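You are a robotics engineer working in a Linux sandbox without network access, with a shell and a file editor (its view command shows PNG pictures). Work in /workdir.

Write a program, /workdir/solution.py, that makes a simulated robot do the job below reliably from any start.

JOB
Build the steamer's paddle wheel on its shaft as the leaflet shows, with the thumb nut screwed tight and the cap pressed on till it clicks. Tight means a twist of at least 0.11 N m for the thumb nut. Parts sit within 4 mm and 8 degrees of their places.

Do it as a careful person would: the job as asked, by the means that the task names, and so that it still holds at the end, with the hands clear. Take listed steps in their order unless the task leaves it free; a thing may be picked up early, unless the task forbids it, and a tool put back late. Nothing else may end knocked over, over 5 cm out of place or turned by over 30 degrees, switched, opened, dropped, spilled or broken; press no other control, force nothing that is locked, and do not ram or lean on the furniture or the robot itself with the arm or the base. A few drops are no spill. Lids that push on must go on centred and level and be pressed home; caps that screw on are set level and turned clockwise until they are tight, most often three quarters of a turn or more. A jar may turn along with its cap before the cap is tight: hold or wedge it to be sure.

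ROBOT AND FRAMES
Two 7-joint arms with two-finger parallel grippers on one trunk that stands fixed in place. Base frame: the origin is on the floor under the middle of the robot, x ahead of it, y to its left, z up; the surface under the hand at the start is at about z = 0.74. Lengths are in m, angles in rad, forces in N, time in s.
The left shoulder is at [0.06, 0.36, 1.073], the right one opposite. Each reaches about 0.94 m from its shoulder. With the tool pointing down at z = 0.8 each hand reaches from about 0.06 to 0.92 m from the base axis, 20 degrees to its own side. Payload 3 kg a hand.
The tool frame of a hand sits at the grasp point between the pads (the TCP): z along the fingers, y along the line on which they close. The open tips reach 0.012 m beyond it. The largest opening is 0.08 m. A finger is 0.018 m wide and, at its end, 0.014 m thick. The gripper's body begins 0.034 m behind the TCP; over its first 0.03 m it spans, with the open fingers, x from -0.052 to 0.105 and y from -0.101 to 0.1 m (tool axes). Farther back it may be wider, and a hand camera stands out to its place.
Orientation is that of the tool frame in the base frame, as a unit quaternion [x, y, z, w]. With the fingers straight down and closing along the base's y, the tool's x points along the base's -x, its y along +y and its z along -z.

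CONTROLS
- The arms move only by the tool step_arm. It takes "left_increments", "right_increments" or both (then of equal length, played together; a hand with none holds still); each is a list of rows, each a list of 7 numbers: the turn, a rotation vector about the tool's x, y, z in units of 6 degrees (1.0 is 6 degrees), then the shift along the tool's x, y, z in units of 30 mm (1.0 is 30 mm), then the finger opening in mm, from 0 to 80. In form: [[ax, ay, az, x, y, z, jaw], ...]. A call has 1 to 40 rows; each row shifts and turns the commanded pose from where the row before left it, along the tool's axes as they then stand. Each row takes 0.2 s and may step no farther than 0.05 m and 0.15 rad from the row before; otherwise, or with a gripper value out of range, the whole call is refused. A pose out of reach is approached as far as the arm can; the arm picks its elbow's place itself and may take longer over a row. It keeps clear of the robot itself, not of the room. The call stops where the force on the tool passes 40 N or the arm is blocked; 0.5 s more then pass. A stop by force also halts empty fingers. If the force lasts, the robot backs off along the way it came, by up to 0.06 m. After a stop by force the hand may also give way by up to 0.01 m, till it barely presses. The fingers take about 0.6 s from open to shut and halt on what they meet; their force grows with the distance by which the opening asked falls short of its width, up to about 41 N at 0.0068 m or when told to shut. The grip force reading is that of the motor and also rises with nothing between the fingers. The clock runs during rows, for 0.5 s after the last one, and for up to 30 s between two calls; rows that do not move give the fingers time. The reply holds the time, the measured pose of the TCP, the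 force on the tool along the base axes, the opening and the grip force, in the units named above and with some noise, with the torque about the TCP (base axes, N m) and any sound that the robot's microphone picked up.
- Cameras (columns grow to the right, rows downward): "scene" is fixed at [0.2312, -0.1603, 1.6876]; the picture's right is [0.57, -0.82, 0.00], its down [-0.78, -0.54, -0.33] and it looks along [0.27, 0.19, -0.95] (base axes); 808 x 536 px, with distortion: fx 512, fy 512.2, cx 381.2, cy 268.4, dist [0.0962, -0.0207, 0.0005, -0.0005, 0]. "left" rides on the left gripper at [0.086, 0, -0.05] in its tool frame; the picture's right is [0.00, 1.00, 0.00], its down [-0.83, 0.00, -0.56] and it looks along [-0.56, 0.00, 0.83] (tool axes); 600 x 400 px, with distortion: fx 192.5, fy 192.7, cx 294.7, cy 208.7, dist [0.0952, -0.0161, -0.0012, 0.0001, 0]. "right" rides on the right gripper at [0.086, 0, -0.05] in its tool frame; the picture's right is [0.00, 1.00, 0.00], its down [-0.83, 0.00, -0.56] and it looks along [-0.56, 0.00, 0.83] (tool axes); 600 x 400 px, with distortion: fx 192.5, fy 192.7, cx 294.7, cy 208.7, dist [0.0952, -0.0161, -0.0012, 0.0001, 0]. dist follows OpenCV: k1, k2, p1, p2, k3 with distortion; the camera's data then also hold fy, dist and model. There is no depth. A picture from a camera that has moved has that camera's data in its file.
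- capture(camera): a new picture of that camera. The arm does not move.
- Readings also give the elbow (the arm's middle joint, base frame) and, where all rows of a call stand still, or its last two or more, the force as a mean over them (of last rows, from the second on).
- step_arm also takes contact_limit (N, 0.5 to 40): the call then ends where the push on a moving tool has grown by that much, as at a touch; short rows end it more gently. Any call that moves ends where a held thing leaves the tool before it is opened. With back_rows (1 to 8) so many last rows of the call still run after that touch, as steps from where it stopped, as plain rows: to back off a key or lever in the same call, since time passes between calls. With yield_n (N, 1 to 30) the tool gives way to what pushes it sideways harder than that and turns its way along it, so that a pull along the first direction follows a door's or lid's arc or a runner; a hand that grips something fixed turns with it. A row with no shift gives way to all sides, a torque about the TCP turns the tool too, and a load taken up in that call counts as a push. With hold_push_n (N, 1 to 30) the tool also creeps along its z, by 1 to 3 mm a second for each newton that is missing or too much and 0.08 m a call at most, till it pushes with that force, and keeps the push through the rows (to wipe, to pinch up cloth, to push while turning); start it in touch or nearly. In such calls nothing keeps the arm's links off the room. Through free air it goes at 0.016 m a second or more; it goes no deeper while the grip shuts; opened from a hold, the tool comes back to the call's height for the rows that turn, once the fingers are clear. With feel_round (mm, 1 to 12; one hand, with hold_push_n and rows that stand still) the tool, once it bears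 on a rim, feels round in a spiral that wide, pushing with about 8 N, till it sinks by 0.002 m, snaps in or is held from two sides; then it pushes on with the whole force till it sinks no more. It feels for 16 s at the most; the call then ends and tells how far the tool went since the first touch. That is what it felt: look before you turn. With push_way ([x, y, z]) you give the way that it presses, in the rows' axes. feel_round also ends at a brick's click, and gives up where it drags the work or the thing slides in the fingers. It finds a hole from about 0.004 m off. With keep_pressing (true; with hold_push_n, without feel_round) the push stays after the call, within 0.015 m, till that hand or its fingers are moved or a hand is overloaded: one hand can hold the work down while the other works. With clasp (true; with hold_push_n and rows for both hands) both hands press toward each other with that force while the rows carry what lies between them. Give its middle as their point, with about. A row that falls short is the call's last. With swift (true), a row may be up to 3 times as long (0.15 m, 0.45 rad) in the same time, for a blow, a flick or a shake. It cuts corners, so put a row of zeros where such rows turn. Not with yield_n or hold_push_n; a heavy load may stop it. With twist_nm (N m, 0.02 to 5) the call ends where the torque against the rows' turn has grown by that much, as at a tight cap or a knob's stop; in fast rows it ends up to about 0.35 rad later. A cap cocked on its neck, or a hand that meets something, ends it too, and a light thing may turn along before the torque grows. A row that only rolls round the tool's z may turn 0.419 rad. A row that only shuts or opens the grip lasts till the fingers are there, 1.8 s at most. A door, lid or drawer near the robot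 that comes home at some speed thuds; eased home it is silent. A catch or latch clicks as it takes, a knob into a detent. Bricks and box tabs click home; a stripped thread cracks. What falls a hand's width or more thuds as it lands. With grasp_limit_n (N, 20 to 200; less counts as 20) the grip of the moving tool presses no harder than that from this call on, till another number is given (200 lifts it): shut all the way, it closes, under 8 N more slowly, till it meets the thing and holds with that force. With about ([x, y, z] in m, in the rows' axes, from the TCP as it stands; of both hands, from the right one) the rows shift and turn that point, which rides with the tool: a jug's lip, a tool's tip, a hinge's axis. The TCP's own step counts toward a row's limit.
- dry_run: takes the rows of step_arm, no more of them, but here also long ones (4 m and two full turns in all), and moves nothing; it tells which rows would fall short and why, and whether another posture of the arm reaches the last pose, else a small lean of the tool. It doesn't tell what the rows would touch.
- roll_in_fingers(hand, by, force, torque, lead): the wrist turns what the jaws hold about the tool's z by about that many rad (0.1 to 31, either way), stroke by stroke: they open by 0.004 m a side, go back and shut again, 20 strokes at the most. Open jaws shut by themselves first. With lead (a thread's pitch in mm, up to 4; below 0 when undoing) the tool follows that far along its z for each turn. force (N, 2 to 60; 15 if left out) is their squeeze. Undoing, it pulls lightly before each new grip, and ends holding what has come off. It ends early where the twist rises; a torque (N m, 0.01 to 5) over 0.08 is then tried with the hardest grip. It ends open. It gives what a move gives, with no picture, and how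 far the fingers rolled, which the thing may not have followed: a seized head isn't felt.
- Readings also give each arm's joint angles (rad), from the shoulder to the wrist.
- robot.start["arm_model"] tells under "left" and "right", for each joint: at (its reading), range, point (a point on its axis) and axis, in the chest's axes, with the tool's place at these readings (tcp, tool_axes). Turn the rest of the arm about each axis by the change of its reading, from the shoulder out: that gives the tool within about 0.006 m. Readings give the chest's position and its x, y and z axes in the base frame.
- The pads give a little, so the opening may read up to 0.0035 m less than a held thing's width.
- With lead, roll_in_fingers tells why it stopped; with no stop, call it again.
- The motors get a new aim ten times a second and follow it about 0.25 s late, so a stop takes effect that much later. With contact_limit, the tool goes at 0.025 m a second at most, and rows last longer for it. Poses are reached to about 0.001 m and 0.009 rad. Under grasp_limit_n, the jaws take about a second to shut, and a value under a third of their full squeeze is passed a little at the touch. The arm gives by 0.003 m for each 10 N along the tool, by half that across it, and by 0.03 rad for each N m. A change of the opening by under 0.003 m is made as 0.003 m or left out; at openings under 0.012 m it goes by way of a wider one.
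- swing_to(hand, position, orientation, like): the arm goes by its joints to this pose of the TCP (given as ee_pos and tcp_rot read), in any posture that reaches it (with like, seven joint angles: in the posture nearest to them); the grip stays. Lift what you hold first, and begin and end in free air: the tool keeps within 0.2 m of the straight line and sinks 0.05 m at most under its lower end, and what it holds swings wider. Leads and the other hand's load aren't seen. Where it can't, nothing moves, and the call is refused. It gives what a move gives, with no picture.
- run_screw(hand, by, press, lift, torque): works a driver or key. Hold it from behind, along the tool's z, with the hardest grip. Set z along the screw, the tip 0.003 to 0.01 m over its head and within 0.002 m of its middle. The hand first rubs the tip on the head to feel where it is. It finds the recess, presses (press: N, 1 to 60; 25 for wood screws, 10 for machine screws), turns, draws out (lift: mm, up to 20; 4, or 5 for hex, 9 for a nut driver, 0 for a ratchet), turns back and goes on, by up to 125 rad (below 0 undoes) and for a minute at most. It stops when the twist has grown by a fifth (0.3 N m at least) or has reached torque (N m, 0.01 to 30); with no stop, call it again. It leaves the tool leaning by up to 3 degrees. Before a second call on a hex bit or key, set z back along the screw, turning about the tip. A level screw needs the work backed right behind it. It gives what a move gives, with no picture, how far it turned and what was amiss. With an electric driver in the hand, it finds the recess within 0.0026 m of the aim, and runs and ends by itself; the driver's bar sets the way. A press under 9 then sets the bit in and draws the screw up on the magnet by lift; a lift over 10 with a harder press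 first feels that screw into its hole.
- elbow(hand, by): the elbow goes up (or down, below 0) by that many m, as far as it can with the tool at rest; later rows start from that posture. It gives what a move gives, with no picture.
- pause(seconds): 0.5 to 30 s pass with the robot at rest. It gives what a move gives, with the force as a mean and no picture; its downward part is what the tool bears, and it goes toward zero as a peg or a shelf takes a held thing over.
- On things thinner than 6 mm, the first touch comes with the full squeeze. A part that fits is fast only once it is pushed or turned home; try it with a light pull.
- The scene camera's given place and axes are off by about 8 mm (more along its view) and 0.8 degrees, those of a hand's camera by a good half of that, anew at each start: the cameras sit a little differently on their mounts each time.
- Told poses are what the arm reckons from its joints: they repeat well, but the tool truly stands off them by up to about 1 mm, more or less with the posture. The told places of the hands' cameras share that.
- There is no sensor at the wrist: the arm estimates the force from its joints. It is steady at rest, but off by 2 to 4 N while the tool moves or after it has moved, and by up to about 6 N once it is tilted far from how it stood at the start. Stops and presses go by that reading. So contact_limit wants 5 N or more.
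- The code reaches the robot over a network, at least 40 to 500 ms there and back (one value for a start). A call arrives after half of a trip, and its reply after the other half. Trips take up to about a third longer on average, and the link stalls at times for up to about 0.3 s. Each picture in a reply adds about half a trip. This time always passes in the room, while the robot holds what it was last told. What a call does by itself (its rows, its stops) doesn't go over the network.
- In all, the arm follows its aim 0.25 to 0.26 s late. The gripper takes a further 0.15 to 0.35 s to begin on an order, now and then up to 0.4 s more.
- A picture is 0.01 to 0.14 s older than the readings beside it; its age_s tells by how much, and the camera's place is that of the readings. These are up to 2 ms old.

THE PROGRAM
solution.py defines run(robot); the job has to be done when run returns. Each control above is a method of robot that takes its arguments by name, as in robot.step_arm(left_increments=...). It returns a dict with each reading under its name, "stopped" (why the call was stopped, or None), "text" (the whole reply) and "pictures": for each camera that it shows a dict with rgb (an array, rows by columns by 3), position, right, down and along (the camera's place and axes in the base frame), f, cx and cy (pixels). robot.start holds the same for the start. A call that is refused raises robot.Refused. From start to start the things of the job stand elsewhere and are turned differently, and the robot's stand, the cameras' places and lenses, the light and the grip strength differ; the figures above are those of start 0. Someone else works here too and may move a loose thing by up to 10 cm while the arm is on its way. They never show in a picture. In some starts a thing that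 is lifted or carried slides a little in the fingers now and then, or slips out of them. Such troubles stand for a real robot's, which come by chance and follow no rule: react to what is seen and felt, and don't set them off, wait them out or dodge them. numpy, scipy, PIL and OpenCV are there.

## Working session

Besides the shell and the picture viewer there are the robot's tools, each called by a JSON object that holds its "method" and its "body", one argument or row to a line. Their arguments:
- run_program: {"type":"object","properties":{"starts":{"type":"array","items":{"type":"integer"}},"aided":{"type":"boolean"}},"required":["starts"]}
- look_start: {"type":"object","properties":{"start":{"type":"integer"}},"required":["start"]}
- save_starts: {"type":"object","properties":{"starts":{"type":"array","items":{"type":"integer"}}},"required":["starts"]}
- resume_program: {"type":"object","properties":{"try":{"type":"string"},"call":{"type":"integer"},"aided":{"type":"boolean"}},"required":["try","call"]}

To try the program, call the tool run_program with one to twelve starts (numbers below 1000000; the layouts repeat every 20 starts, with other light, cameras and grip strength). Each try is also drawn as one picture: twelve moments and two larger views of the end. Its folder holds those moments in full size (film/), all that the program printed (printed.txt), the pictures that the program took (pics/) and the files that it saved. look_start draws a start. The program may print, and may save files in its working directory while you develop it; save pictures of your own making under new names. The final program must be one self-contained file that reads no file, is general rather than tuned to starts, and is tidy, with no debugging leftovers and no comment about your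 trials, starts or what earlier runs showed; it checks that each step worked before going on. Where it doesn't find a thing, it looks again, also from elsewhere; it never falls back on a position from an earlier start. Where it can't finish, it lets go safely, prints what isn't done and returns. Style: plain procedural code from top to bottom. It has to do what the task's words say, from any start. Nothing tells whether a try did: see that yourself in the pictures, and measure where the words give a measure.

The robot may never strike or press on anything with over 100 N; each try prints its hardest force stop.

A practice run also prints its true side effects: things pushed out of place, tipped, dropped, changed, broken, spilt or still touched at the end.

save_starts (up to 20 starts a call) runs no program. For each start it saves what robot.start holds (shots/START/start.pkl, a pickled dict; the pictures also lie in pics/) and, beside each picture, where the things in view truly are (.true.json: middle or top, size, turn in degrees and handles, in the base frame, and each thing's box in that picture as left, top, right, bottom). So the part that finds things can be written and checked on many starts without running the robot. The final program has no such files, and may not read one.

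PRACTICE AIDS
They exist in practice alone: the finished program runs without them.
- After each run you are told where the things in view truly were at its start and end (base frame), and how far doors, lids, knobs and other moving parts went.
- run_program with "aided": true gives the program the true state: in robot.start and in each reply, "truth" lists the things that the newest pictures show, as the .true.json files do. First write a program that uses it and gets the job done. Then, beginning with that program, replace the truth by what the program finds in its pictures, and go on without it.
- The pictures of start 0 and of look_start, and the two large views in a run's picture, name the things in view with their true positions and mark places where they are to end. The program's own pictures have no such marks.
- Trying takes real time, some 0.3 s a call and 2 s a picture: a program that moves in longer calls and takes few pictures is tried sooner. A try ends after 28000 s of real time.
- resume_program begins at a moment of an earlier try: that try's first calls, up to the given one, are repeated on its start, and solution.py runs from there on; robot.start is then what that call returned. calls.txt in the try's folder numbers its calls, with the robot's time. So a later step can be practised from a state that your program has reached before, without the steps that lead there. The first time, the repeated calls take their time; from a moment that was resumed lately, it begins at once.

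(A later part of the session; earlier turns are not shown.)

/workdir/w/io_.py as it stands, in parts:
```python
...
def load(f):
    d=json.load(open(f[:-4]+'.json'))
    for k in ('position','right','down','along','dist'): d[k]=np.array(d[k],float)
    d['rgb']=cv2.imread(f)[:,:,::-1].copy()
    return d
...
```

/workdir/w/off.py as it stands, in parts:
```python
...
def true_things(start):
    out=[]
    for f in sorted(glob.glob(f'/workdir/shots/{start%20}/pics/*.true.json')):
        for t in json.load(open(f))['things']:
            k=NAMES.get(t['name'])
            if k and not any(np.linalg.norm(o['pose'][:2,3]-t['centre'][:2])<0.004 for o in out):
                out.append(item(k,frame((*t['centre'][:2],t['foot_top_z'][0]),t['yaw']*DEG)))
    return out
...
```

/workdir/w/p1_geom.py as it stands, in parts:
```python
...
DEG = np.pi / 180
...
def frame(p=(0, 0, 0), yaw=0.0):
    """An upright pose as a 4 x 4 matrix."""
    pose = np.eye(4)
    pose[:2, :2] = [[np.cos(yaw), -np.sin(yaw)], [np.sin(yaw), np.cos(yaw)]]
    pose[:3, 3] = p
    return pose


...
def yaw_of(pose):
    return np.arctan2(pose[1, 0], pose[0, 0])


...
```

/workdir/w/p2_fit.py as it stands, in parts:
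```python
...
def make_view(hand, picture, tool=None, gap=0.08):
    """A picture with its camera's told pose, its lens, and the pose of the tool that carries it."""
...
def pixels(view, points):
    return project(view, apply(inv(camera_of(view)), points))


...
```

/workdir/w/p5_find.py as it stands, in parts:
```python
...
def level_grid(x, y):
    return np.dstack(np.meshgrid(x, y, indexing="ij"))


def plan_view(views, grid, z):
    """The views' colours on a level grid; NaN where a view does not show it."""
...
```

{"method": "run_program", "body": {
  "starts": [500,501,502,503,504,505,506,507,508,509,510,511]
}}

```text
start 500: the program ran to its end; ended at 820 s after 392 calls; force stops 0; side effects: none; picture: runs/032_start500/film.png
truly, at the start (base frame, m): wheel shaft stand middle [0.503, 0.006, 0.827], turned -46.0 degrees; wheel rim middle [0.465, 0.251, 0.758], turned -93.0 degrees; wheel rim middle [0.608, 0.236, 0.758], turned -83.0 degrees; spacer sleeve middle [0.514, 0.104, 0.773], turned 153.0 degrees; paddle board middle [0.432, -0.166, 0.787], turned -93.0 degrees; paddle board middle [0.492, -0.169, 0.787], turned -93.0 degrees; paddle board middle [0.552, -0.172, 0.787], turned -93.0 degrees; paddle board middle [0.612, -0.175, 0.787], turned -93.0 degrees; paddle board middle [0.429, -0.238, 0.787], turned -93.0 degrees; paddle board middle [0.489, -0.241, 0.787], turned -93.0 degrees; paddle board middle [0.549, -0.244, 0.787], turned -93.0 degrees; paddle board middle [0.609, -0.247, 0.787], turned -93.0 degrees; belt pulley middle [0.652, 0.051, 0.755], turned 119.0 degrees; thrust collar middle [0.398, 0.072, 0.754], turned -35.0 degrees; thumb nut middle [0.614, -0.131, 0.756], turned -5.0 degrees; shaft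 cap middle [0.582, 0.128, 0.757], turned -81.0 degrees
truly, at the end (base frame, m): wheel shaft stand middle [0.518, 0.005, 0.827], turned -145.0 degrees; wheel rim middle [0.518, 0.005, 0.784], turned 124.0 degrees; wheel rim middle [0.518, 0.005, 0.85], turned -146.0 degrees; spacer sleeve middle [0.518, 0.005, 0.817], turned -111.0 degrees; paddle board middle [0.558, 0.031, 0.811], turned 34.0 degrees; paddle board middle [0.492, 0.045, 0.811], turned 124.0 degrees; paddle board middle [0.471, 0.014, 0.811], turned 169.0 degrees; paddle board middle [0.478, -0.022, 0.811], turned -146.0 degrees; paddle board middle [0.565, -0.004, 0.811], turned -11.0 degrees; paddle board middle [0.527, 0.052, 0.811], turned 79.0 degrees; paddle board middle [0.545, -0.035, 0.811], turned -56.0 degrees; paddle board middle [0.509, -0.042, 0.811], turned -101.0 degrees; belt pulley middle [0.518, 0.005, 0.865], turned 124.0 degrees; thrust collar middle [0.518, 0.005, 0.876], turned -91.0 degrees; thumb nut middle [0.518, 0.005, 0.889], turned -16.0 degrees; shaft cap middle [0.518, 0.005, 0.905], turned 148.0 degrees
The paddle wheel is built.

start 501: the program ran to its end; ended at 985 s after 452 calls; force stops 0; side effects: none; picture: runs/032_start501/film.png
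truly, at the start (base frame, m): wheel shaft stand middle [0.634, 0.162, 0.827], turned 9.0 degrees; wheel rim middle [0.472, 0.377, 0.758], turned -89.0 degrees; wheel rim middle [0.64, 0.369, 0.758], turned 79.0 degrees; spacer sleeve middle [0.472, 0.252, 0.773], turned -21.0 degrees; paddle board middle [0.509, -0.06, 0.787], turned -89.0 degrees; paddle board middle [0.569, -0.059, 0.787], turned -89.0 degrees; paddle board middle [0.629, -0.059, 0.787], turned -89.0 degrees; paddle board middle [0.689, -0.058, 0.787], turned -89.0 degrees; paddle board middle [0.51, -0.132, 0.787], turned -89.0 degrees; paddle board middle [0.57, -0.131, 0.787], turned -89.0 degrees; paddle board middle [0.63, -0.131, 0.787], turned -89.0 degrees; paddle board middle [0.69, -0.13, 0.787], turned -89.0 degrees; belt pulley middle [0.487, 0.092, 0.755], turned 146.0 degrees; thrust collar middle [0.642, 0.246, 0.754], turned 14.0 degrees; thumb nut middle [0.464, 0.157, 0.756], turned -10.0 degrees; shaft cap middle [0.524, 0.16, 0.757], turned -133.0 degrees
truly, at the end (base frame, m): wheel shaft stand middle [0.636, 0.161, 0.827], turned 177.0 degrees; wheel rim middle [0.636, 0.161, 0.85], turned -93.0 degrees; wheel rim middle [0.636, 0.161, 0.784], turned 177.0 degrees; spacer sleeve middle [0.636, 0.161, 0.817], turned 142.0 degrees; paddle board middle [0.604, 0.197, 0.811], turned 132.0 degrees; paddle board middle [0.634, 0.113, 0.811], turned -93.0 degrees; paddle board middle [0.668, 0.126, 0.811], turned -48.0 degrees; paddle board middle [0.638, 0.209, 0.811], turned 87.0 degrees; paddle board middle [0.588, 0.163, 0.811], turned 177.0 degrees; paddle board middle [0.6, 0.129, 0.811], turned -138.0 degrees; paddle board middle [0.684, 0.159, 0.811], turned -3.0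 degrees; paddle board middle [0.671, 0.193, 0.811], turned 42.0 degrees; belt pulley middle [0.636, 0.161, 0.865], turned 87.0 degrees; thrust collar middle [0.636, 0.161, 0.876], turned -19.0 degrees; thumb nut middle [0.636, 0.161, 0.889], turned -23.0 degrees; shaft cap middle [0.636, 0.161, 0.905], turned -136.0 degrees
Setback: the rim is not where it was.
The paddle wheel is built.

start 502: the program ran to its end; ended at 12 s after 10 calls; force stops 1, the hardest at 40 N; side effects: none; picture: runs/032_start502/film.png
truly, at the start (base frame, m): wheel shaft stand middle [0.455, -0.045, 0.827], turned -118.0 degrees; wheel rim middle [0.379, 0.13, 0.758], turned 30.0 degrees; wheel rim middle [0.569, 0.177, 0.758], turned -86.0 degrees; spacer sleeve middle [0.379, -0.166, 0.773], turned -144.0 degrees; paddle board middle [0.37, -0.214, 0.787], turned -96.0 degrees; paddle board middle [0.43, -0.22, 0.787], turned -96.0 degrees; paddle board middle [0.49, -0.227, 0.787], turned -96.0 degrees; paddle board middle [0.549, -0.233, 0.787], turned -96.0 degrees; paddle board middle [0.363, -0.286, 0.787], turned -96.0 degrees; paddle board middle [0.422, -0.292, 0.787], turned -96.0 degrees; paddle board middle [0.482, -0.298, 0.787], turned -96.0 degrees; paddle board middle [0.542, -0.305, 0.787], turned -96.0 degrees; belt pulley middle [0.345, -0.105, 0.755], turned -10.0 degrees; thrust collar middle [0.547, -0.144, 0.754], turned -123.0 degrees; thumb nut middle [0.608, -0.043, 0.756], turned -174.0 degrees; shaft cap middle [0.426, -0.165, 0.757], turned 136.0 degrees
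truly, at the end (base frame, m): wheel shaft stand middle [0.455, -0.045, 0.827], turned -118.0 degrees; wheel rim middle [0.379, 0.13, 0.758], turned 30.0 degrees; wheel rim middle [0.569, 0.177, 0.758], turned -86.0 degrees; spacer sleeve middle [0.379, -0.166, 0.773], turned -144.0 degrees; paddle board middle [0.37, -0.214, 0.787], turned -96.0 degrees; paddle board middle [0.43, -0.22, 0.787], turned -96.0 degrees; paddle board middle [0.49, -0.227, 0.787], turned -96.0 degrees; paddle board middle [0.549, -0.233, 0.787], turned -96.0 degrees; paddle board middle [0.363, -0.286, 0.787], turned -96.0 degrees; paddle board middle [0.422, -0.292, 0.787], turned -96.0 degrees; paddle board middle [0.482, -0.298, 0.787], turned -96.0 degrees; paddle board middle [0.542, -0.305, 0.787], turned -96.0 degrees; belt pulley middle [0.345, -0.105, 0.755], turned -10.0 degrees; thrust collar middle [0.547, -0.144, 0.754], turned -123.0 degrees; thumb nut middle [0.608, -0.043, 0.756], turned -174.0 degrees; shaft cap middle [0.426, -0.165, 0.757], turned 136.0 degrees
Stopped: the hand met something on its way down.
Not fitted: rim, sleeve, paddle, paddle, paddle, paddle, paddle, paddle, paddle, paddle, top rim, pulley, collar, nut, cap.

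start 503: the program ran to its end; ended at 11 s after 10 calls; force stops 1, the hardest at 40 N; side effects: none; picture: runs/032_start503/film.png
truly, at the start (base frame, m): wheel shaft stand middle [0.569, -0.021, 0.827], turned 83.0 degrees; wheel rim middle [0.547, 0.192, 0.758], turned -90.0 degrees; wheel rim middle [0.701, 0.197, 0.758], turned -6.0 degrees; spacer sleeve middle [0.708, -0.092, 0.773], turned -114.0 degrees; paddle board middle [0.535, -0.226, 0.787], turned -90.0 degrees; paddle board middle [0.595, -0.226, 0.787], turned -90.0 degrees; paddle board middle [0.655, -0.226, 0.787], turned -90.0 degrees; paddle board middle [0.715, -0.226, 0.787], turned -90.0 degrees; paddle board middle [0.535, -0.298, 0.787], turned -90.0 degrees; paddle board middle [0.595, -0.298, 0.787], turned -90.0 degrees; paddle board middle [0.655, -0.298, 0.787], turned -90.0 degrees; paddle board middle [0.715, -0.298, 0.787], turned -90.0 degrees; belt pulley middle [0.739, 0.055, 0.755], turned -14.0 degrees; thrust collar middle [0.751, -0.071, 0.754], turned -29.0 degrees; thumb nut middle [0.652, -0.026, 0.756], turned -105.0 degrees; shaft cap middle [0.503, 0.073, 0.757], turned 127.0 degrees
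truly, at the end (base frame, m): wheel shaft stand middle [0.569, -0.021, 0.827], turned 83.0 degrees; wheel rim middle [0.547, 0.192, 0.758], turned -90.0 degrees; wheel rim middle [0.701, 0.197, 0.758], turned -6.0 degrees; spacer sleeve middle [0.708, -0.092, 0.773], turned -114.0 degrees; paddle board middle [0.535, -0.226, 0.787], turned -90.0 degrees; paddle board middle [0.595, -0.226, 0.787], turned -90.0 degrees; paddle board middle [0.655, -0.226, 0.787], turned -90.0 degrees; paddle board middle [0.715, -0.226, 0.787], turned -90.0 degrees; paddle board middle [0.535, -0.298, 0.787], turned -90.0 degrees; paddle board middle [0.595, -0.298, 0.787], turned -90.0 degrees; paddle board middle [0.655, -0.298, 0.787], turned -90.0 degrees; paddle board middle [0.715, -0.298, 0.787], turned -90.0 degrees; belt pulley middle [0.739, 0.055, 0.755], turned -14.0 degrees; thrust collar middle [0.751, -0.071, 0.754], turned -29.0 degrees; thumb nut middle [0.652, -0.026, 0.756], turned -105.0 degrees; shaft cap middle [0.503, 0.073, 0.757], turned 127.0 degrees
Stopped: the hand met something on its way down.
Not fitted: rim, sleeve, paddle, paddle, paddle, paddle, paddle, paddle, paddle, paddle, top rim, pulley, collar, nut, cap.

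start 504: the program ran to its end; ended at 16 s after 10 calls; force stops 1, the hardest at 40 N; side effects: none; picture: runs/032_start504/film.png
truly, at the start (base frame, m): wheel shaft stand middle [0.743, -0.043, 0.827], turned 11.0 degrees; wheel rim middle [0.554, 0.188, 0.758], turned -91.0 degrees; wheel rim middle [0.735, 0.171, 0.758], turned 86.0 degrees; spacer sleeve middle [0.542, -0.133, 0.773], turned -124.0 degrees; paddle board middle [0.534, -0.23, 0.787], turned -91.0 degrees; paddle board middle [0.594, -0.231, 0.787], turned -91.0 degrees; paddle board middle [0.654, -0.232, 0.787], turned -91.0 degrees; paddle board middle [0.714, -0.233, 0.787], turned -91.0 degrees; paddle board middle [0.533, -0.302, 0.787], turned -91.0 degrees; paddle board middle [0.593, -0.303, 0.787], turned -91.0 degrees; paddle board middle [0.653, -0.304, 0.787], turned -91.0 degrees; paddle board middle [0.713, -0.305, 0.787], turned -91.0 degrees; belt pulley middle [0.503, 0.063, 0.755], turned -132.0 degrees; thrust collar middle [0.641, 0.042, 0.754], turned 148.0 degrees; thumb nut middle [0.593, 0.029, 0.756], turned -74.0 degrees; shaft cap middle [0.751, -0.268, 0.757], turned -20.0 degrees
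truly, at the end (base frame, m): wheel shaft stand middle [0.743, -0.043, 0.827], turned 11.0 degrees; wheel rim middle [0.554, 0.188, 0.758], turned -91.0 degrees; wheel rim middle [0.735, 0.171, 0.758], turned 86.0 degrees; spacer sleeve middle [0.542, -0.133, 0.773], turned -124.0 degrees; paddle board middle [0.534, -0.23, 0.787], turned -91.0 degrees; paddle board middle [0.594, -0.231, 0.787], turned -91.0 degrees; paddle board middle [0.654, -0.232, 0.787], turned -91.0 degrees; paddle board middle [0.714, -0.233, 0.787], turned -91.0 degrees; paddle board middle [0.533, -0.302, 0.787], turned -91.0 degrees; paddle board middle [0.593, -0.303, 0.787], turned -91.0 degrees; paddle board middle [0.653, -0.304, 0.787], turned -91.0 degrees; paddle board middle [0.713, -0.305, 0.787], turned -91.0 degrees; belt pulley middle [0.503, 0.063, 0.755], turned -132.0 degrees; thrust collar middle [0.641, 0.042, 0.754], turned 148.0 degrees; thumb nut middle [0.593, 0.029, 0.756], turned -74.0 degrees; shaft cap middle [0.751, -0.268, 0.757], turned -20.0 degrees
Stopped: the hand met something on its way down.
Not fitted: rim, sleeve, paddle, paddle, paddle, paddle, paddle, paddle, paddle, paddle, top rim, pulley, collar, nut, cap.

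start 505: the program ran to its end; ended at 827 s after 405 calls; force stops 0; side effects: none; picture: runs/032_start505/film.png
truly, at the start (base frame, m): wheel shaft stand middle [0.612, 0.141, 0.827], turned 5.0 degrees; wheel rim middle [0.416, 0.377, 0.758], turned 138.0 degrees; wheel rim middle [0.625, 0.312, 0.758], turned 8.0 degrees; spacer sleeve middle [0.401, 0.169, 0.773], turned 71.0 degrees; paddle board middle [0.435, -0.026, 0.787], turned -90.0 degrees; paddle board middle [0.495, -0.026, 0.787], turned -90.0 degrees; paddle board middle [0.555, -0.026, 0.787], turned -90.0 degrees; paddle board middle [0.615, -0.026, 0.787], turned -90.0 degrees; paddle board middle [0.435, -0.098, 0.787], turned -90.0 degrees; paddle board middle [0.495, -0.098, 0.787], turned -90.0 degrees; paddle board middle [0.555, -0.098, 0.787], turned -90.0 degrees; paddle board middle [0.615, -0.098, 0.787], turned -90.0 degrees; belt pulley middle [0.395, 0.05, 0.755], turned 145.0 degrees; thrust collar middle [0.404, 0.211, 0.754], turned -118.0 degrees; thumb nut middle [0.662, -0.012, 0.756], turned -77.0 degrees; shaft cap middle [0.441, 0.147, 0.757], turned -50.0 degrees
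truly, at the end (base frame, m): wheel shaft stand middle [0.613, 0.141, 0.827], turned -142.0 degrees; wheel rim middle [0.613, 0.141, 0.85], turned 128.0 degrees; wheel rim middle [0.613, 0.141, 0.784], turned -142.0 degrees; spacer sleeve middle [0.613, 0.141, 0.817], turned -63.0 degrees; paddle board middle [0.643, 0.103, 0.811], turned -52.0 degrees; paddle board middle [0.607, 0.093, 0.811], turned -97.0 degrees; paddle board middle [0.66, 0.135, 0.811], turned -7.0 degrees; paddle board middle [0.65, 0.171, 0.811], turned 38.0 degrees; paddle board middle [0.575, 0.112, 0.811], turned -142.0 degrees; paddle board middle [0.565, 0.147, 0.811], turned 173.0 degrees; paddle board middle [0.583, 0.179, 0.811], turned 128.0 degrees; paddle board middle [0.618, 0.189, 0.811], turned 83.0 degrees; belt pulley middle [0.613, 0.141, 0.865], turned 128.0 degrees; thrust collar middle [0.613, 0.141, 0.876], turned -141.0 degrees; thumb nut middle [0.613, 0.141, 0.889], turned -8.0 degrees; shaft cap middle [0.613, 0.141, 0.905], turned -11.0 degrees
The paddle wheel is built.

start 506: the program ran to its end; ended at 13 s after 10 calls; force stops 1, the hardest at 40 N; side effects: none; picture: runs/032_start506/film.png
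truly, at the start (base frame, m): wheel shaft stand middle [0.638, 0.085, 0.827], turned -88.0 degrees; wheel rim middle [0.602, 0.252, 0.758], turned -94.0 degrees; wheel rim middle [0.763, 0.216, 0.758], turned -88.0 degrees; spacer sleeve middle [0.773, 0.1, 0.773], turned -59.0 degrees; paddle board middle [0.563, -0.164, 0.787], turned -94.0 degrees; paddle board middle [0.623, -0.168, 0.787], turned -94.0 degrees; paddle board middle [0.683, -0.172, 0.787], turned -94.0 degrees; paddle board middle [0.743, -0.176, 0.787], turned -94.0 degrees; paddle board middle [0.558, -0.236, 0.787], turned -94.0 degrees; paddle board middle [0.618, -0.24, 0.787], turned -94.0 degrees; paddle board middle [0.678, -0.244, 0.787], turned -94.0 degrees; paddle board middle [0.738, -0.248, 0.787], turned -94.0 degrees; belt pulley middle [0.785, -0.075, 0.755], turned 8.0 degrees; thrust collar middle [0.73, -0.091, 0.754], turned -147.0 degrees; thumb nut middle [0.548, -0.006, 0.756], turned 31.0 degrees; shaft cap middle [0.623, -0.012, 0.757], turned -65.0 degrees
truly, at the end (base frame, m): wheel shaft stand middle [0.638, 0.085, 0.827], turned -88.0 degrees; wheel rim middle [0.602, 0.252, 0.758], turned -94.0 degrees; wheel rim middle [0.763, 0.216, 0.758], turned -88.0 degrees; spacer sleeve middle [0.773, 0.1, 0.773], turned -59.0 degrees; paddle board middle [0.563, -0.164, 0.787], turned -94.0 degrees; paddle board middle [0.623, -0.168, 0.787], turned -94.0 degrees; paddle board middle [0.683, -0.172, 0.787], turned -94.0 degrees; paddle board middle [0.743, -0.176, 0.787], turned -94.0 degrees; paddle board middle [0.558, -0.236, 0.787], turned -94.0 degrees; paddle board middle [0.618, -0.24, 0.787], turned -94.0 degrees; paddle board middle [0.678, -0.244, 0.787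], turned -94.0 degrees; paddle board middle [0.738, -0.248, 0.787], turned -94.0 degrees; belt pulley middle [0.785, -0.075, 0.755], turned 8.0 degrees; thrust collar middle [0.73, -0.091, 0.754], turned -147.0 degrees; thumb nut middle [0.548, -0.006, 0.756], turned 31.0 degrees; shaft cap middle [0.623, -0.012, 0.757], turned -65.0 degrees
Stopped: the hand met something on its way down.
Not fitted: rim, sleeve, paddle, paddle, paddle, paddle, paddle, paddle, paddle, paddle, top rim, pulley, collar, nut, cap.

start 507: the program ran to its end; ended at 161 s after 75 calls; force stops 0; side effects: none; picture: runs/032_start507/film.png
truly, at the start (base frame, m): wheel shaft stand middle [0.462, 0.002, 0.827], turned 10.0 degrees; wheel rim middle [0.503, 0.247, 0.758], turned -90.0 degrees; wheel rim middle [0.647, 0.239, 0.758], turned -80.0 degrees; spacer sleeve middle [0.571, 0.068, 0.773], turned 3.0 degrees; paddle board middle [0.49, -0.171, 0.787], turned -90.0 degrees; paddle board middle [0.55, -0.171, 0.787], turned -90.0 degrees; paddle board middle [0.61, -0.171, 0.787], turned -90.0 degrees; paddle board middle [0.67, -0.171, 0.787], turned -90.0 degrees; paddle board middle [0.49, -0.243, 0.787], turned -90.0 degrees; paddle board middle [0.55, -0.243, 0.787], turned -90.0 degrees; paddle board middle [0.61, -0.243, 0.787], turned -90.0 degrees; paddle board middle [0.67, -0.243, 0.787], turned -90.0 degrees; belt pulley middle [0.557, 0.012, 0.755], turned -179.0 degrees; thrust collar middle [0.625, -0.09, 0.754], turned -134.0 degrees; thumb nut middle [0.507, -0.095, 0.756], turned 161.0 degrees; shaft cap middle [0.475, 0.153, 0.757], turned -29.0 degrees
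truly, at the end (base frame, m): wheel shaft stand middle [0.462, 0.002, 0.827], turned 10.0 degrees; wheel rim middle [0.486, 0.07, 0.771], turned -78.0 degrees; wheel rim middle [0.647, 0.239, 0.758], turned -80.0 degrees; spacer sleeve middle [0.571, 0.068, 0.773], turned 3.0 degrees; paddle board middle [0.49, -0.171, 0.787], turned -90.0 degrees; paddle board middle [0.55, -0.171, 0.787], turned -90.0 degrees; paddle board middle [0.61, -0.171, 0.787], turned -90.0 degrees; paddle board middle [0.67, -0.171, 0.787], turned -90.0 degrees; paddle board middle [0.49, -0.243, 0.787], turned -90.0 degrees; paddle board middle [0.55, -0.243, 0.787], turned -90.0 degrees; paddle board middle [0.61, -0.243, 0.787], turned -90.0 degrees; paddle board middle [0.67, -0.243, 0.787], turned -90.0 degrees; belt pulley middle [0.557, 0.012, 0.755], turned -179.0 degrees; thrust collar middle [0.625, -0.09, 0.754], turned -134.0 degrees; thumb nut middle [0.507, -0.095, 0.756], turned 161.0 degrees; shaft cap middle [0.475, 0.153, 0.757], turned -29.0 degrees
Setback: the rim has left the fingers.
Stopped: there is no room to take the rim.
Not fitted: rim, sleeve, paddle, paddle, paddle, paddle, paddle, paddle, paddle, paddle, top rim, pulley, collar, nut, cap.

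start 508: the program ran to its end; ended at 892 s after 405 calls; force stops 0; side effects: none; picture: runs/032_start508/film.png
truly, at the start (base frame, m): wheel shaft stand middle [0.524, 0.158, 0.827], turned -39.0 degrees; wheel rim middle [0.495, 0.398, 0.758], turned -154.0 degrees; wheel rim middle [0.683, 0.392, 0.758], turned -78.0 degrees; spacer sleeve middle [0.654, 0.099, 0.773], turned -179.0 degrees; paddle board middle [0.543, -0.024, 0.787], turned -88.0 degrees; paddle board middle [0.603, -0.022, 0.787], turned -88.0 degrees; paddle board middle [0.663, -0.019, 0.787], turned -88.0 degrees; paddle board middle [0.723, -0.017, 0.787], turned -88.0 degrees; paddle board middle [0.545, -0.096, 0.787], turned -88.0 degrees; paddle board middle [0.605, -0.094, 0.787], turned -88.0 degrees; paddle board middle [0.665, -0.091, 0.787], turned -88.0 degrees; paddle board middle [0.725, -0.089, 0.787], turned -88.0 degrees; belt pulley middle [0.752, 0.126, 0.755], turned 94.0 degrees; thrust collar middle [0.664, 0.215, 0.754], turned -172.0 degrees; thumb nut middle [0.502, 0.263, 0.756], turned 36.0 degrees; shaft cap middle [0.551, 0.029, 0.757], turned 8.0 degrees
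truly, at the end (base frame, m): wheel shaft stand middle [0.523, 0.158, 0.827], turned 175.0 degrees; wheel rim middle [0.523, 0.158, 0.784], turned -6.0 degrees; wheel rim middle [0.523, 0.158, 0.85], turned -96.0 degrees; spacer sleeve middle [0.523, 0.158, 0.817], turned 36.0 degrees; paddle board middle [0.571, 0.153, 0.811], turned -6.0 degrees; paddle board middle [0.553, 0.121, 0.811], turned -51.0 degrees; paddle board middle [0.528, 0.206, 0.811], turned 85.0 degrees; paddle board middle [0.493, 0.195, 0.811], turned 129.0 degrees; paddle board middle [0.518, 0.11, 0.811], turned -96.0 degrees; paddle board middle [0.486, 0.127, 0.811], turned -141.0 degrees; paddle board middle [0.56, 0.188, 0.811], turned 39.0 degrees; paddle board middle [0.475, 0.163, 0.811], turned 175.0 degrees; belt pulley middle [0.523, 0.158, 0.865], turned -5.0 degrees; thrust collar middle [0.523, 0.158, 0.876], turned -133.0 degrees; thumb nut middle [0.523, 0.158, 0.889], turned 30.0 degrees; shaft cap middle [0.523, 0.158, 0.905], turned 3.0 degrees
The paddle wheel is built.

start 509: the program ran to its end; ended at 11 s after 10 calls; force stops 1, the hardest at 40 N; side effects: none; picture: runs/032_start509/film.png
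truly, at the start (base frame, m): wheel shaft stand middle [0.501, 0.01, 0.827], turned 26.0 degrees; wheel rim middle [0.497, 0.231, 0.758], turned -71.0 degrees; wheel rim middle [0.706, 0.238, 0.758], turned -166.0 degrees; spacer sleeve middle [0.526, 0.11, 0.773], turned 128.0 degrees; paddle board middle [0.531, -0.193, 0.787], turned -91.0 degrees; paddle board middle [0.591, -0.194, 0.787], turned -91.0 degrees; paddle board middle [0.651, -0.195, 0.787], turned -91.0 degrees; paddle board middle [0.711, -0.195, 0.787], turned -91.0 degrees; paddle board middle [0.53, -0.265, 0.787], turned -91.0 degrees; paddle board middle [0.59, -0.266, 0.787], turned -91.0 degrees; paddle board middle [0.65, -0.267, 0.787], turned -91.0 degrees; paddle board middle [0.71, -0.267, 0.787], turned -91.0 degrees; belt pulley middle [0.619, 0.051, 0.755], turned -85.0 degrees; thrust collar middle [0.498, -0.089, 0.754], turned 31.0 degrees; thumb nut middle [0.599, -0.032, 0.756], turned -89.0 degrees; shaft cap middle [0.672, -0.062, 0.757], turned -4.0 degrees
truly, at the end (base frame, m): wheel shaft stand middle [0.501, 0.01, 0.827], turned 26.0 degrees; wheel rim middle [0.497, 0.231, 0.758], turned -71.0 degrees; wheel rim middle [0.706, 0.238, 0.758], turned -166.0 degrees; spacer sleeve middle [0.526, 0.11, 0.773], turned 128.0 degrees; paddle board middle [0.531, -0.193, 0.787], turned -91.0 degrees; paddle board middle [0.591, -0.194, 0.787], turned -91.0 degrees; paddle board middle [0.651, -0.195, 0.787], turned -91.0 degrees; paddle board middle [0.711, -0.195, 0.787], turned -91.0 degrees; paddle board middle [0.53, -0.265, 0.787], turned -91.0 degrees; paddle board middle [0.59, -0.266, 0.787], turned -91.0 degrees; paddle board middle [0.65, -0.267, 0.787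], turned -91.0 degrees; paddle board middle [0.71, -0.267, 0.787], turned -91.0 degrees; belt pulley middle [0.619, 0.051, 0.755], turned -85.0 degrees; thrust collar middle [0.498, -0.089, 0.754], turned 31.0 degrees; thumb nut middle [0.599, -0.032, 0.756], turned -89.0 degrees; shaft cap middle [0.672, -0.062, 0.757], turned -4.0 degrees
Stopped: the hand met something on its way down.
Not fitted: rim, sleeve, paddle, paddle, paddle, paddle, paddle, paddle, paddle, paddle, top rim, pulley, collar, nut, cap.

start 510: the program ran to its end; ended at 12 s after 10 calls; force stops 1, the hardest at 40 N; side effects: none; picture: runs/032_start510/film.png
truly, at the start (base frame, m): wheel shaft stand middle [0.707, -0.04, 0.827], turned -153.0 degrees; wheel rim middle [0.623, 0.214, 0.758], turned -95.0 degrees; wheel rim middle [0.766, 0.192, 0.758], turned -85.0 degrees; spacer sleeve middle [0.776, -0.144, 0.773], turned 36.0 degrees; paddle board middle [0.571, -0.201, 0.787], turned -95.0 degrees; paddle board middle [0.631, -0.207, 0.787], turned -95.0 degrees; paddle board middle [0.691, -0.213, 0.787], turned -95.0 degrees; paddle board middle [0.75, -0.219, 0.787], turned -95.0 degrees; paddle board middle [0.564, -0.273, 0.787], turned -95.0 degrees; paddle board middle [0.624, -0.279, 0.787], turned -95.0 degrees; paddle board middle [0.684, -0.284, 0.787], turned -95.0 degrees; paddle board middle [0.743, -0.29, 0.787], turned -95.0 degrees; belt pulley middle [0.562, 0.003, 0.755], turned -140.0 degrees; thrust collar middle [0.68, 0.082, 0.754], turned -37.0 degrees; thumb nut middle [0.553, 0.069, 0.756], turned -119.0 degrees; shaft cap middle [0.672, -0.156, 0.757], turned -38.0 degrees
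truly, at the end (base frame, m): wheel shaft stand middle [0.707, -0.04, 0.827], turned -153.0 degrees; wheel rim middle [0.623, 0.214, 0.758], turned -95.0 degrees; wheel rim middle [0.766, 0.192, 0.758], turned -85.0 degrees; spacer sleeve middle [0.776, -0.144, 0.773], turned 36.0 degrees; paddle board middle [0.571, -0.201, 0.787], turned -95.0 degrees; paddle board middle [0.631, -0.207, 0.787], turned -95.0 degrees; paddle board middle [0.691, -0.213, 0.787], turned -95.0 degrees; paddle board middle [0.75, -0.219, 0.787], turned -95.0 degrees; paddle board middle [0.564, -0.273, 0.787], turned -95.0 degrees; paddle board middle [0.624, -0.279, 0.787], turned -95.0 degrees; paddle board middle [0.684, -0.284, 0.787], turned -95.0 degrees; paddle board middle [0.743, -0.29, 0.787], turned -95.0 degrees; belt pulley middle [0.562, 0.003, 0.755], turned -140.0 degrees; thrust collar middle [0.68, 0.082, 0.754], turned -37.0 degrees; thumb nut middle [0.553, 0.069, 0.756], turned -119.0 degrees; shaft cap middle [0.672, -0.156, 0.757], turned -38.0 degrees
Stopped: the hand met something on its way down.
Not fitted: rim, sleeve, paddle, paddle, paddle, paddle, paddle, paddle, paddle, paddle, top rim, pulley, collar, nut, cap.

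start 511: the program ran to its end; ended at 11 s after 10 calls; force stops 1, the hardest at 46 N; side effects: none; picture: runs/032_start511/film.png
truly, at the start (base frame, m): wheel shaft stand middle [0.507, 0.0, 0.827], turned -62.0 degrees; wheel rim middle [0.437, 0.179, 0.758], turned -11.0 degrees; wheel rim middle [0.641, 0.234, 0.758], turned -80.0 degrees; spacer sleeve middle [0.692, -0.065, 0.773], turned 31.0 degrees; paddle board middle [0.485, -0.176, 0.787], turned -90.0 degrees; paddle board middle [0.545, -0.176, 0.787], turned -90.0 degrees; paddle board middle [0.605, -0.176, 0.787], turned -90.0 degrees; paddle board middle [0.665, -0.176, 0.787], turned -90.0 degrees; paddle board middle [0.485, -0.248, 0.787], turned -90.0 degrees; paddle board middle [0.545, -0.248, 0.787], turned -90.0 degrees; paddle board middle [0.605, -0.248, 0.787], turned -90.0 degrees; paddle board middle [0.665, -0.248, 0.787], turned -90.0 degrees; belt pulley middle [0.654, 0.029, 0.755], turned -43.0 degrees; thrust collar middle [0.668, 0.096, 0.754], turned -163.0 degrees; thumb nut middle [0.599, -0.046, 0.756], turned -36.0 degrees; shaft cap middle [0.712, 0.041, 0.757], turned -133.0 degrees
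truly, at the end (base frame, m): wheel shaft stand middle [0.507, 0.0, 0.827], turned -62.0 degrees; wheel rim middle [0.437, 0.179, 0.758], turned -11.0 degrees; wheel rim middle [0.641, 0.234, 0.758], turned -80.0 degrees; spacer sleeve middle [0.692, -0.065, 0.773], turned 31.0 degrees; paddle board middle [0.485, -0.176, 0.787], turned -90.0 degrees; paddle board middle [0.545, -0.176, 0.787], turned -90.0 degrees; paddle board middle [0.605, -0.176, 0.787], turned -90.0 degrees; paddle board middle [0.665, -0.176, 0.787], turned -90.0 degrees; paddle board middle [0.485, -0.248, 0.787], turned -90.0 degrees; paddle board middle [0.545, -0.248, 0.787], turned -90.0 degrees; paddle board middle [0.605, -0.248, 0.787], turned -90.0 degrees; paddle board middle [0.665, -0.248, 0.787], turned -90.0 degrees; belt pulley middle [0.654, 0.029, 0.755], turned -43.0 degrees; thrust collar middle [0.668, 0.096, 0.754], turned -163.0 degrees; thumb nut middle [0.599, -0.046, 0.756], turned -36.0 degrees; shaft cap middle [0.712, 0.041, 0.757], turned -133.0 degrees
Stopped: the hand met something on its way down.
Not fitted: rim, sleeve, paddle, paddle, paddle, paddle, paddle, paddle, paddle, paddle, top rim, pulley, collar, nut, cap.
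```

```bash
cd /workdir/runs; cut -c1-400 032_start511/calls.txt; cut -c1-400 032_start502/calls.txt | tail -5; cut -c1-300 032_start500/calls.txt | head -12; ls 032_start511/film
```

```text
1 1.6 s swing_to
2 2.5 s step_arm
3 2.6 s capture
4 4.6 s swing_to
5 5.5 s step_arm
6 5.6 s capture
7 8.1 s swing_to
8 9.2 s step_arm
9 10.0 s step_arm
10 10.8 s step_arm
6 6.5 s capture
7 8.8 s swing_to
8 10.0 s step_arm
9 11.0 s step_arm
10 11.9 s step_arm
1 1.6 s swing_to
2 2.4 s step_arm
3 2.5 s capture
4 4.6 s swing_to
5 5.5 s step_arm
6 5.5 s capture
7 8.2 s swing_to
8 9.0 s step_arm
9 10.3 s swing_to
10 11.1 s step_arm
11 11.2 s capture
12 13.2 s swing_to
00_0s.png
01_0s.png
02_5s.png
03_5s.png
04_5s.png
05_5s.png
06_11s.png
07_11s.png
08_11s.png
09_11s.png
10_11s.png
11_11s.png
```

View /workdir/runs/032_start511/film.png

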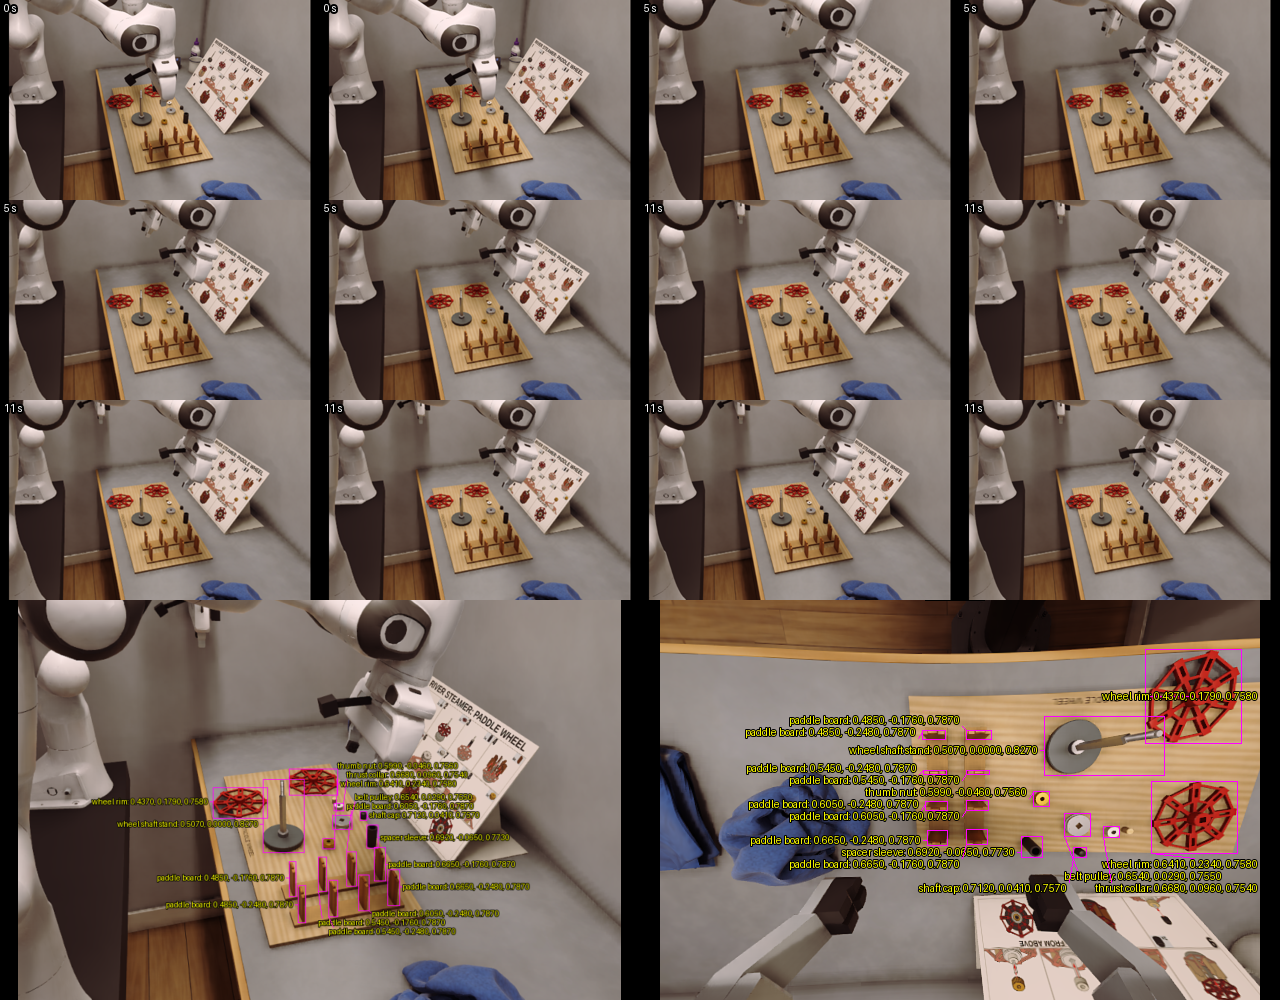

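```bash
cd /workdir/w; cat io_.py; ls ../shots ../shots/4 ../shots/4/pics; cat > t75.py <<'E'
from off import *
ims=[]
for s in (4,11,8):
    f=glob.glob(f'/workdir/shots/{s}/pics/*scene.png')[0]
    v=make_view('scene',load(f)); im=v['rgb'].copy()
    for y in np.arange(0.4,0.9,0.05):
        P=pixels(v,np.array([(x,y,0.743) for x in np.linspace(0.3,1.1,20)])).astype(np.int32)
        cv2.polylines(im,[P],False,(0,255,0) if round(y*20)%2==0 else (0,0,255),1); cv2.putText(im,f'{y:.2f}',tuple(P[0]-[30,0]),0,0.35,(255,255,0))
    ims.append(im)
cv2.imwrite('a.png',np.vstack(ims)[...,::-1])
E
python3 t75.py
```

```text
import cv2, json, numpy as np
def load(f):
    d=json.load(open(f[:-4]+'.json'))
    for k in ('position','right','down','along','dist'): d[k]=np.array(d[k],float)
    d['rgb']=cv2.imread(f)[:,:,::-1].copy()
    return d
def proj(d,P):
    R=np.array([d['right'],d['down'],d['along']]); Q=(P-d['position'])@R.T
    K=np.array([[d['f'],0,d['cx']],[0,d['fy'],d['cy']],[0,0,1]])
    return cv2.projectPoints(Q.reshape(-1,3),np.zeros(3),np.zeros(3),K,d['dist'])[0].reshape(P.shape[:-1]+(2,))
def rect(d,c,u,v,half,res):
    g=np.arange(-half,half,res); a,b=np.meshgrid(g,g)
    P=np.array(c)+a[...,None]*np.array(u)+b[...,None]*np.array(v)
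    m=proj(d,P).astype(np.float32)
    return cv2.remap(d['rgb'],m[...,0],m[...,1],cv2.INTER_CUBIC)
../shots:
0
1
10
11
12
13
14
15
16
17
18
19
2
21
24
3
4
5
6
7
8
9

../shots/4:
pics
start.pkl

../shots/4/pics:
000_left.json
000_left.png
000_left.true.json
000_right.json
000_right.png
000_right.true.json
000_scene.json
000_scene.png
000_scene.true.json
```

View /workdir/w/a.png

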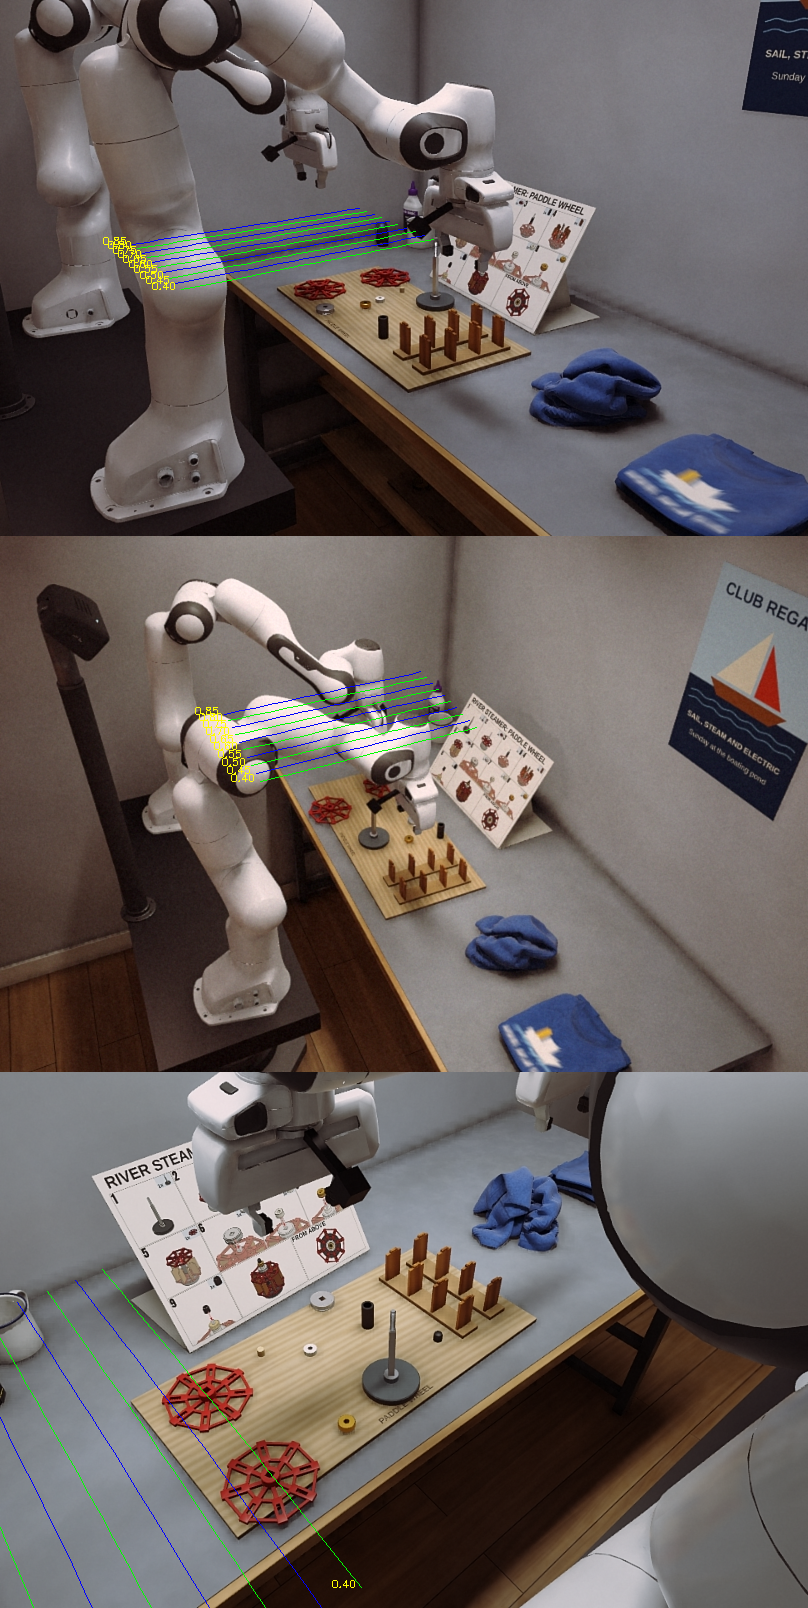

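```bash
cd /workdir/w; cat > t75.py <<'E'
from off import *
ims=[]
for s in range(20):
    f=glob.glob(f'/workdir/shots/{s}/pics/*left.png')[0]
    v=make_view('left',load(f))
    T=true_things(s); P=np.array([t['pose'][:2,3] for t in T if t['kind']=='paddle']); c=P.mean(0)
    yaw=[yaw_of(t['pose']) for t in T if t['kind']=='paddle'][0]+np.pi/2
    B=frame((*c,0.743),yaw)@frame((-0.01,0.226,0))
    g=level_grid(np.arange(0.35,-0.3,-0.003),np.arange(0.8,0.1,-0.003))@B[:2,:2].T+B[:2,3]
    im=np.nan_to_num(plan_view([v],g,0.743)[0]); im=np.clip(im*130/np.median(im[im>0]),0,255).astype(np.uint8).copy()
    for y in (0.5,0.6,0.7): cv2.line(im,(int((0.8-y)/0.003),0),(int((0.8-y)/0.003),25),(0,255,0)); cv2.line(im,(int((0.8-y)/0.003),190),(int((0.8-y)/0.003),225),(0,255,0))
    cv2.putText(im,f'{s} {B[0,3]:.2f},{B[1,3]:.2f} {yaw/DEG:.0f}',(70,210),0,0.45,(255,255,0))
    ims.append(im)
cv2.imwrite('a.png',np.vstack([np.hstack(ims[i:i+5]) for i in range(0,20,5)])[...,::-1])
E
python3 t75.py
```

```text
(no output)
```

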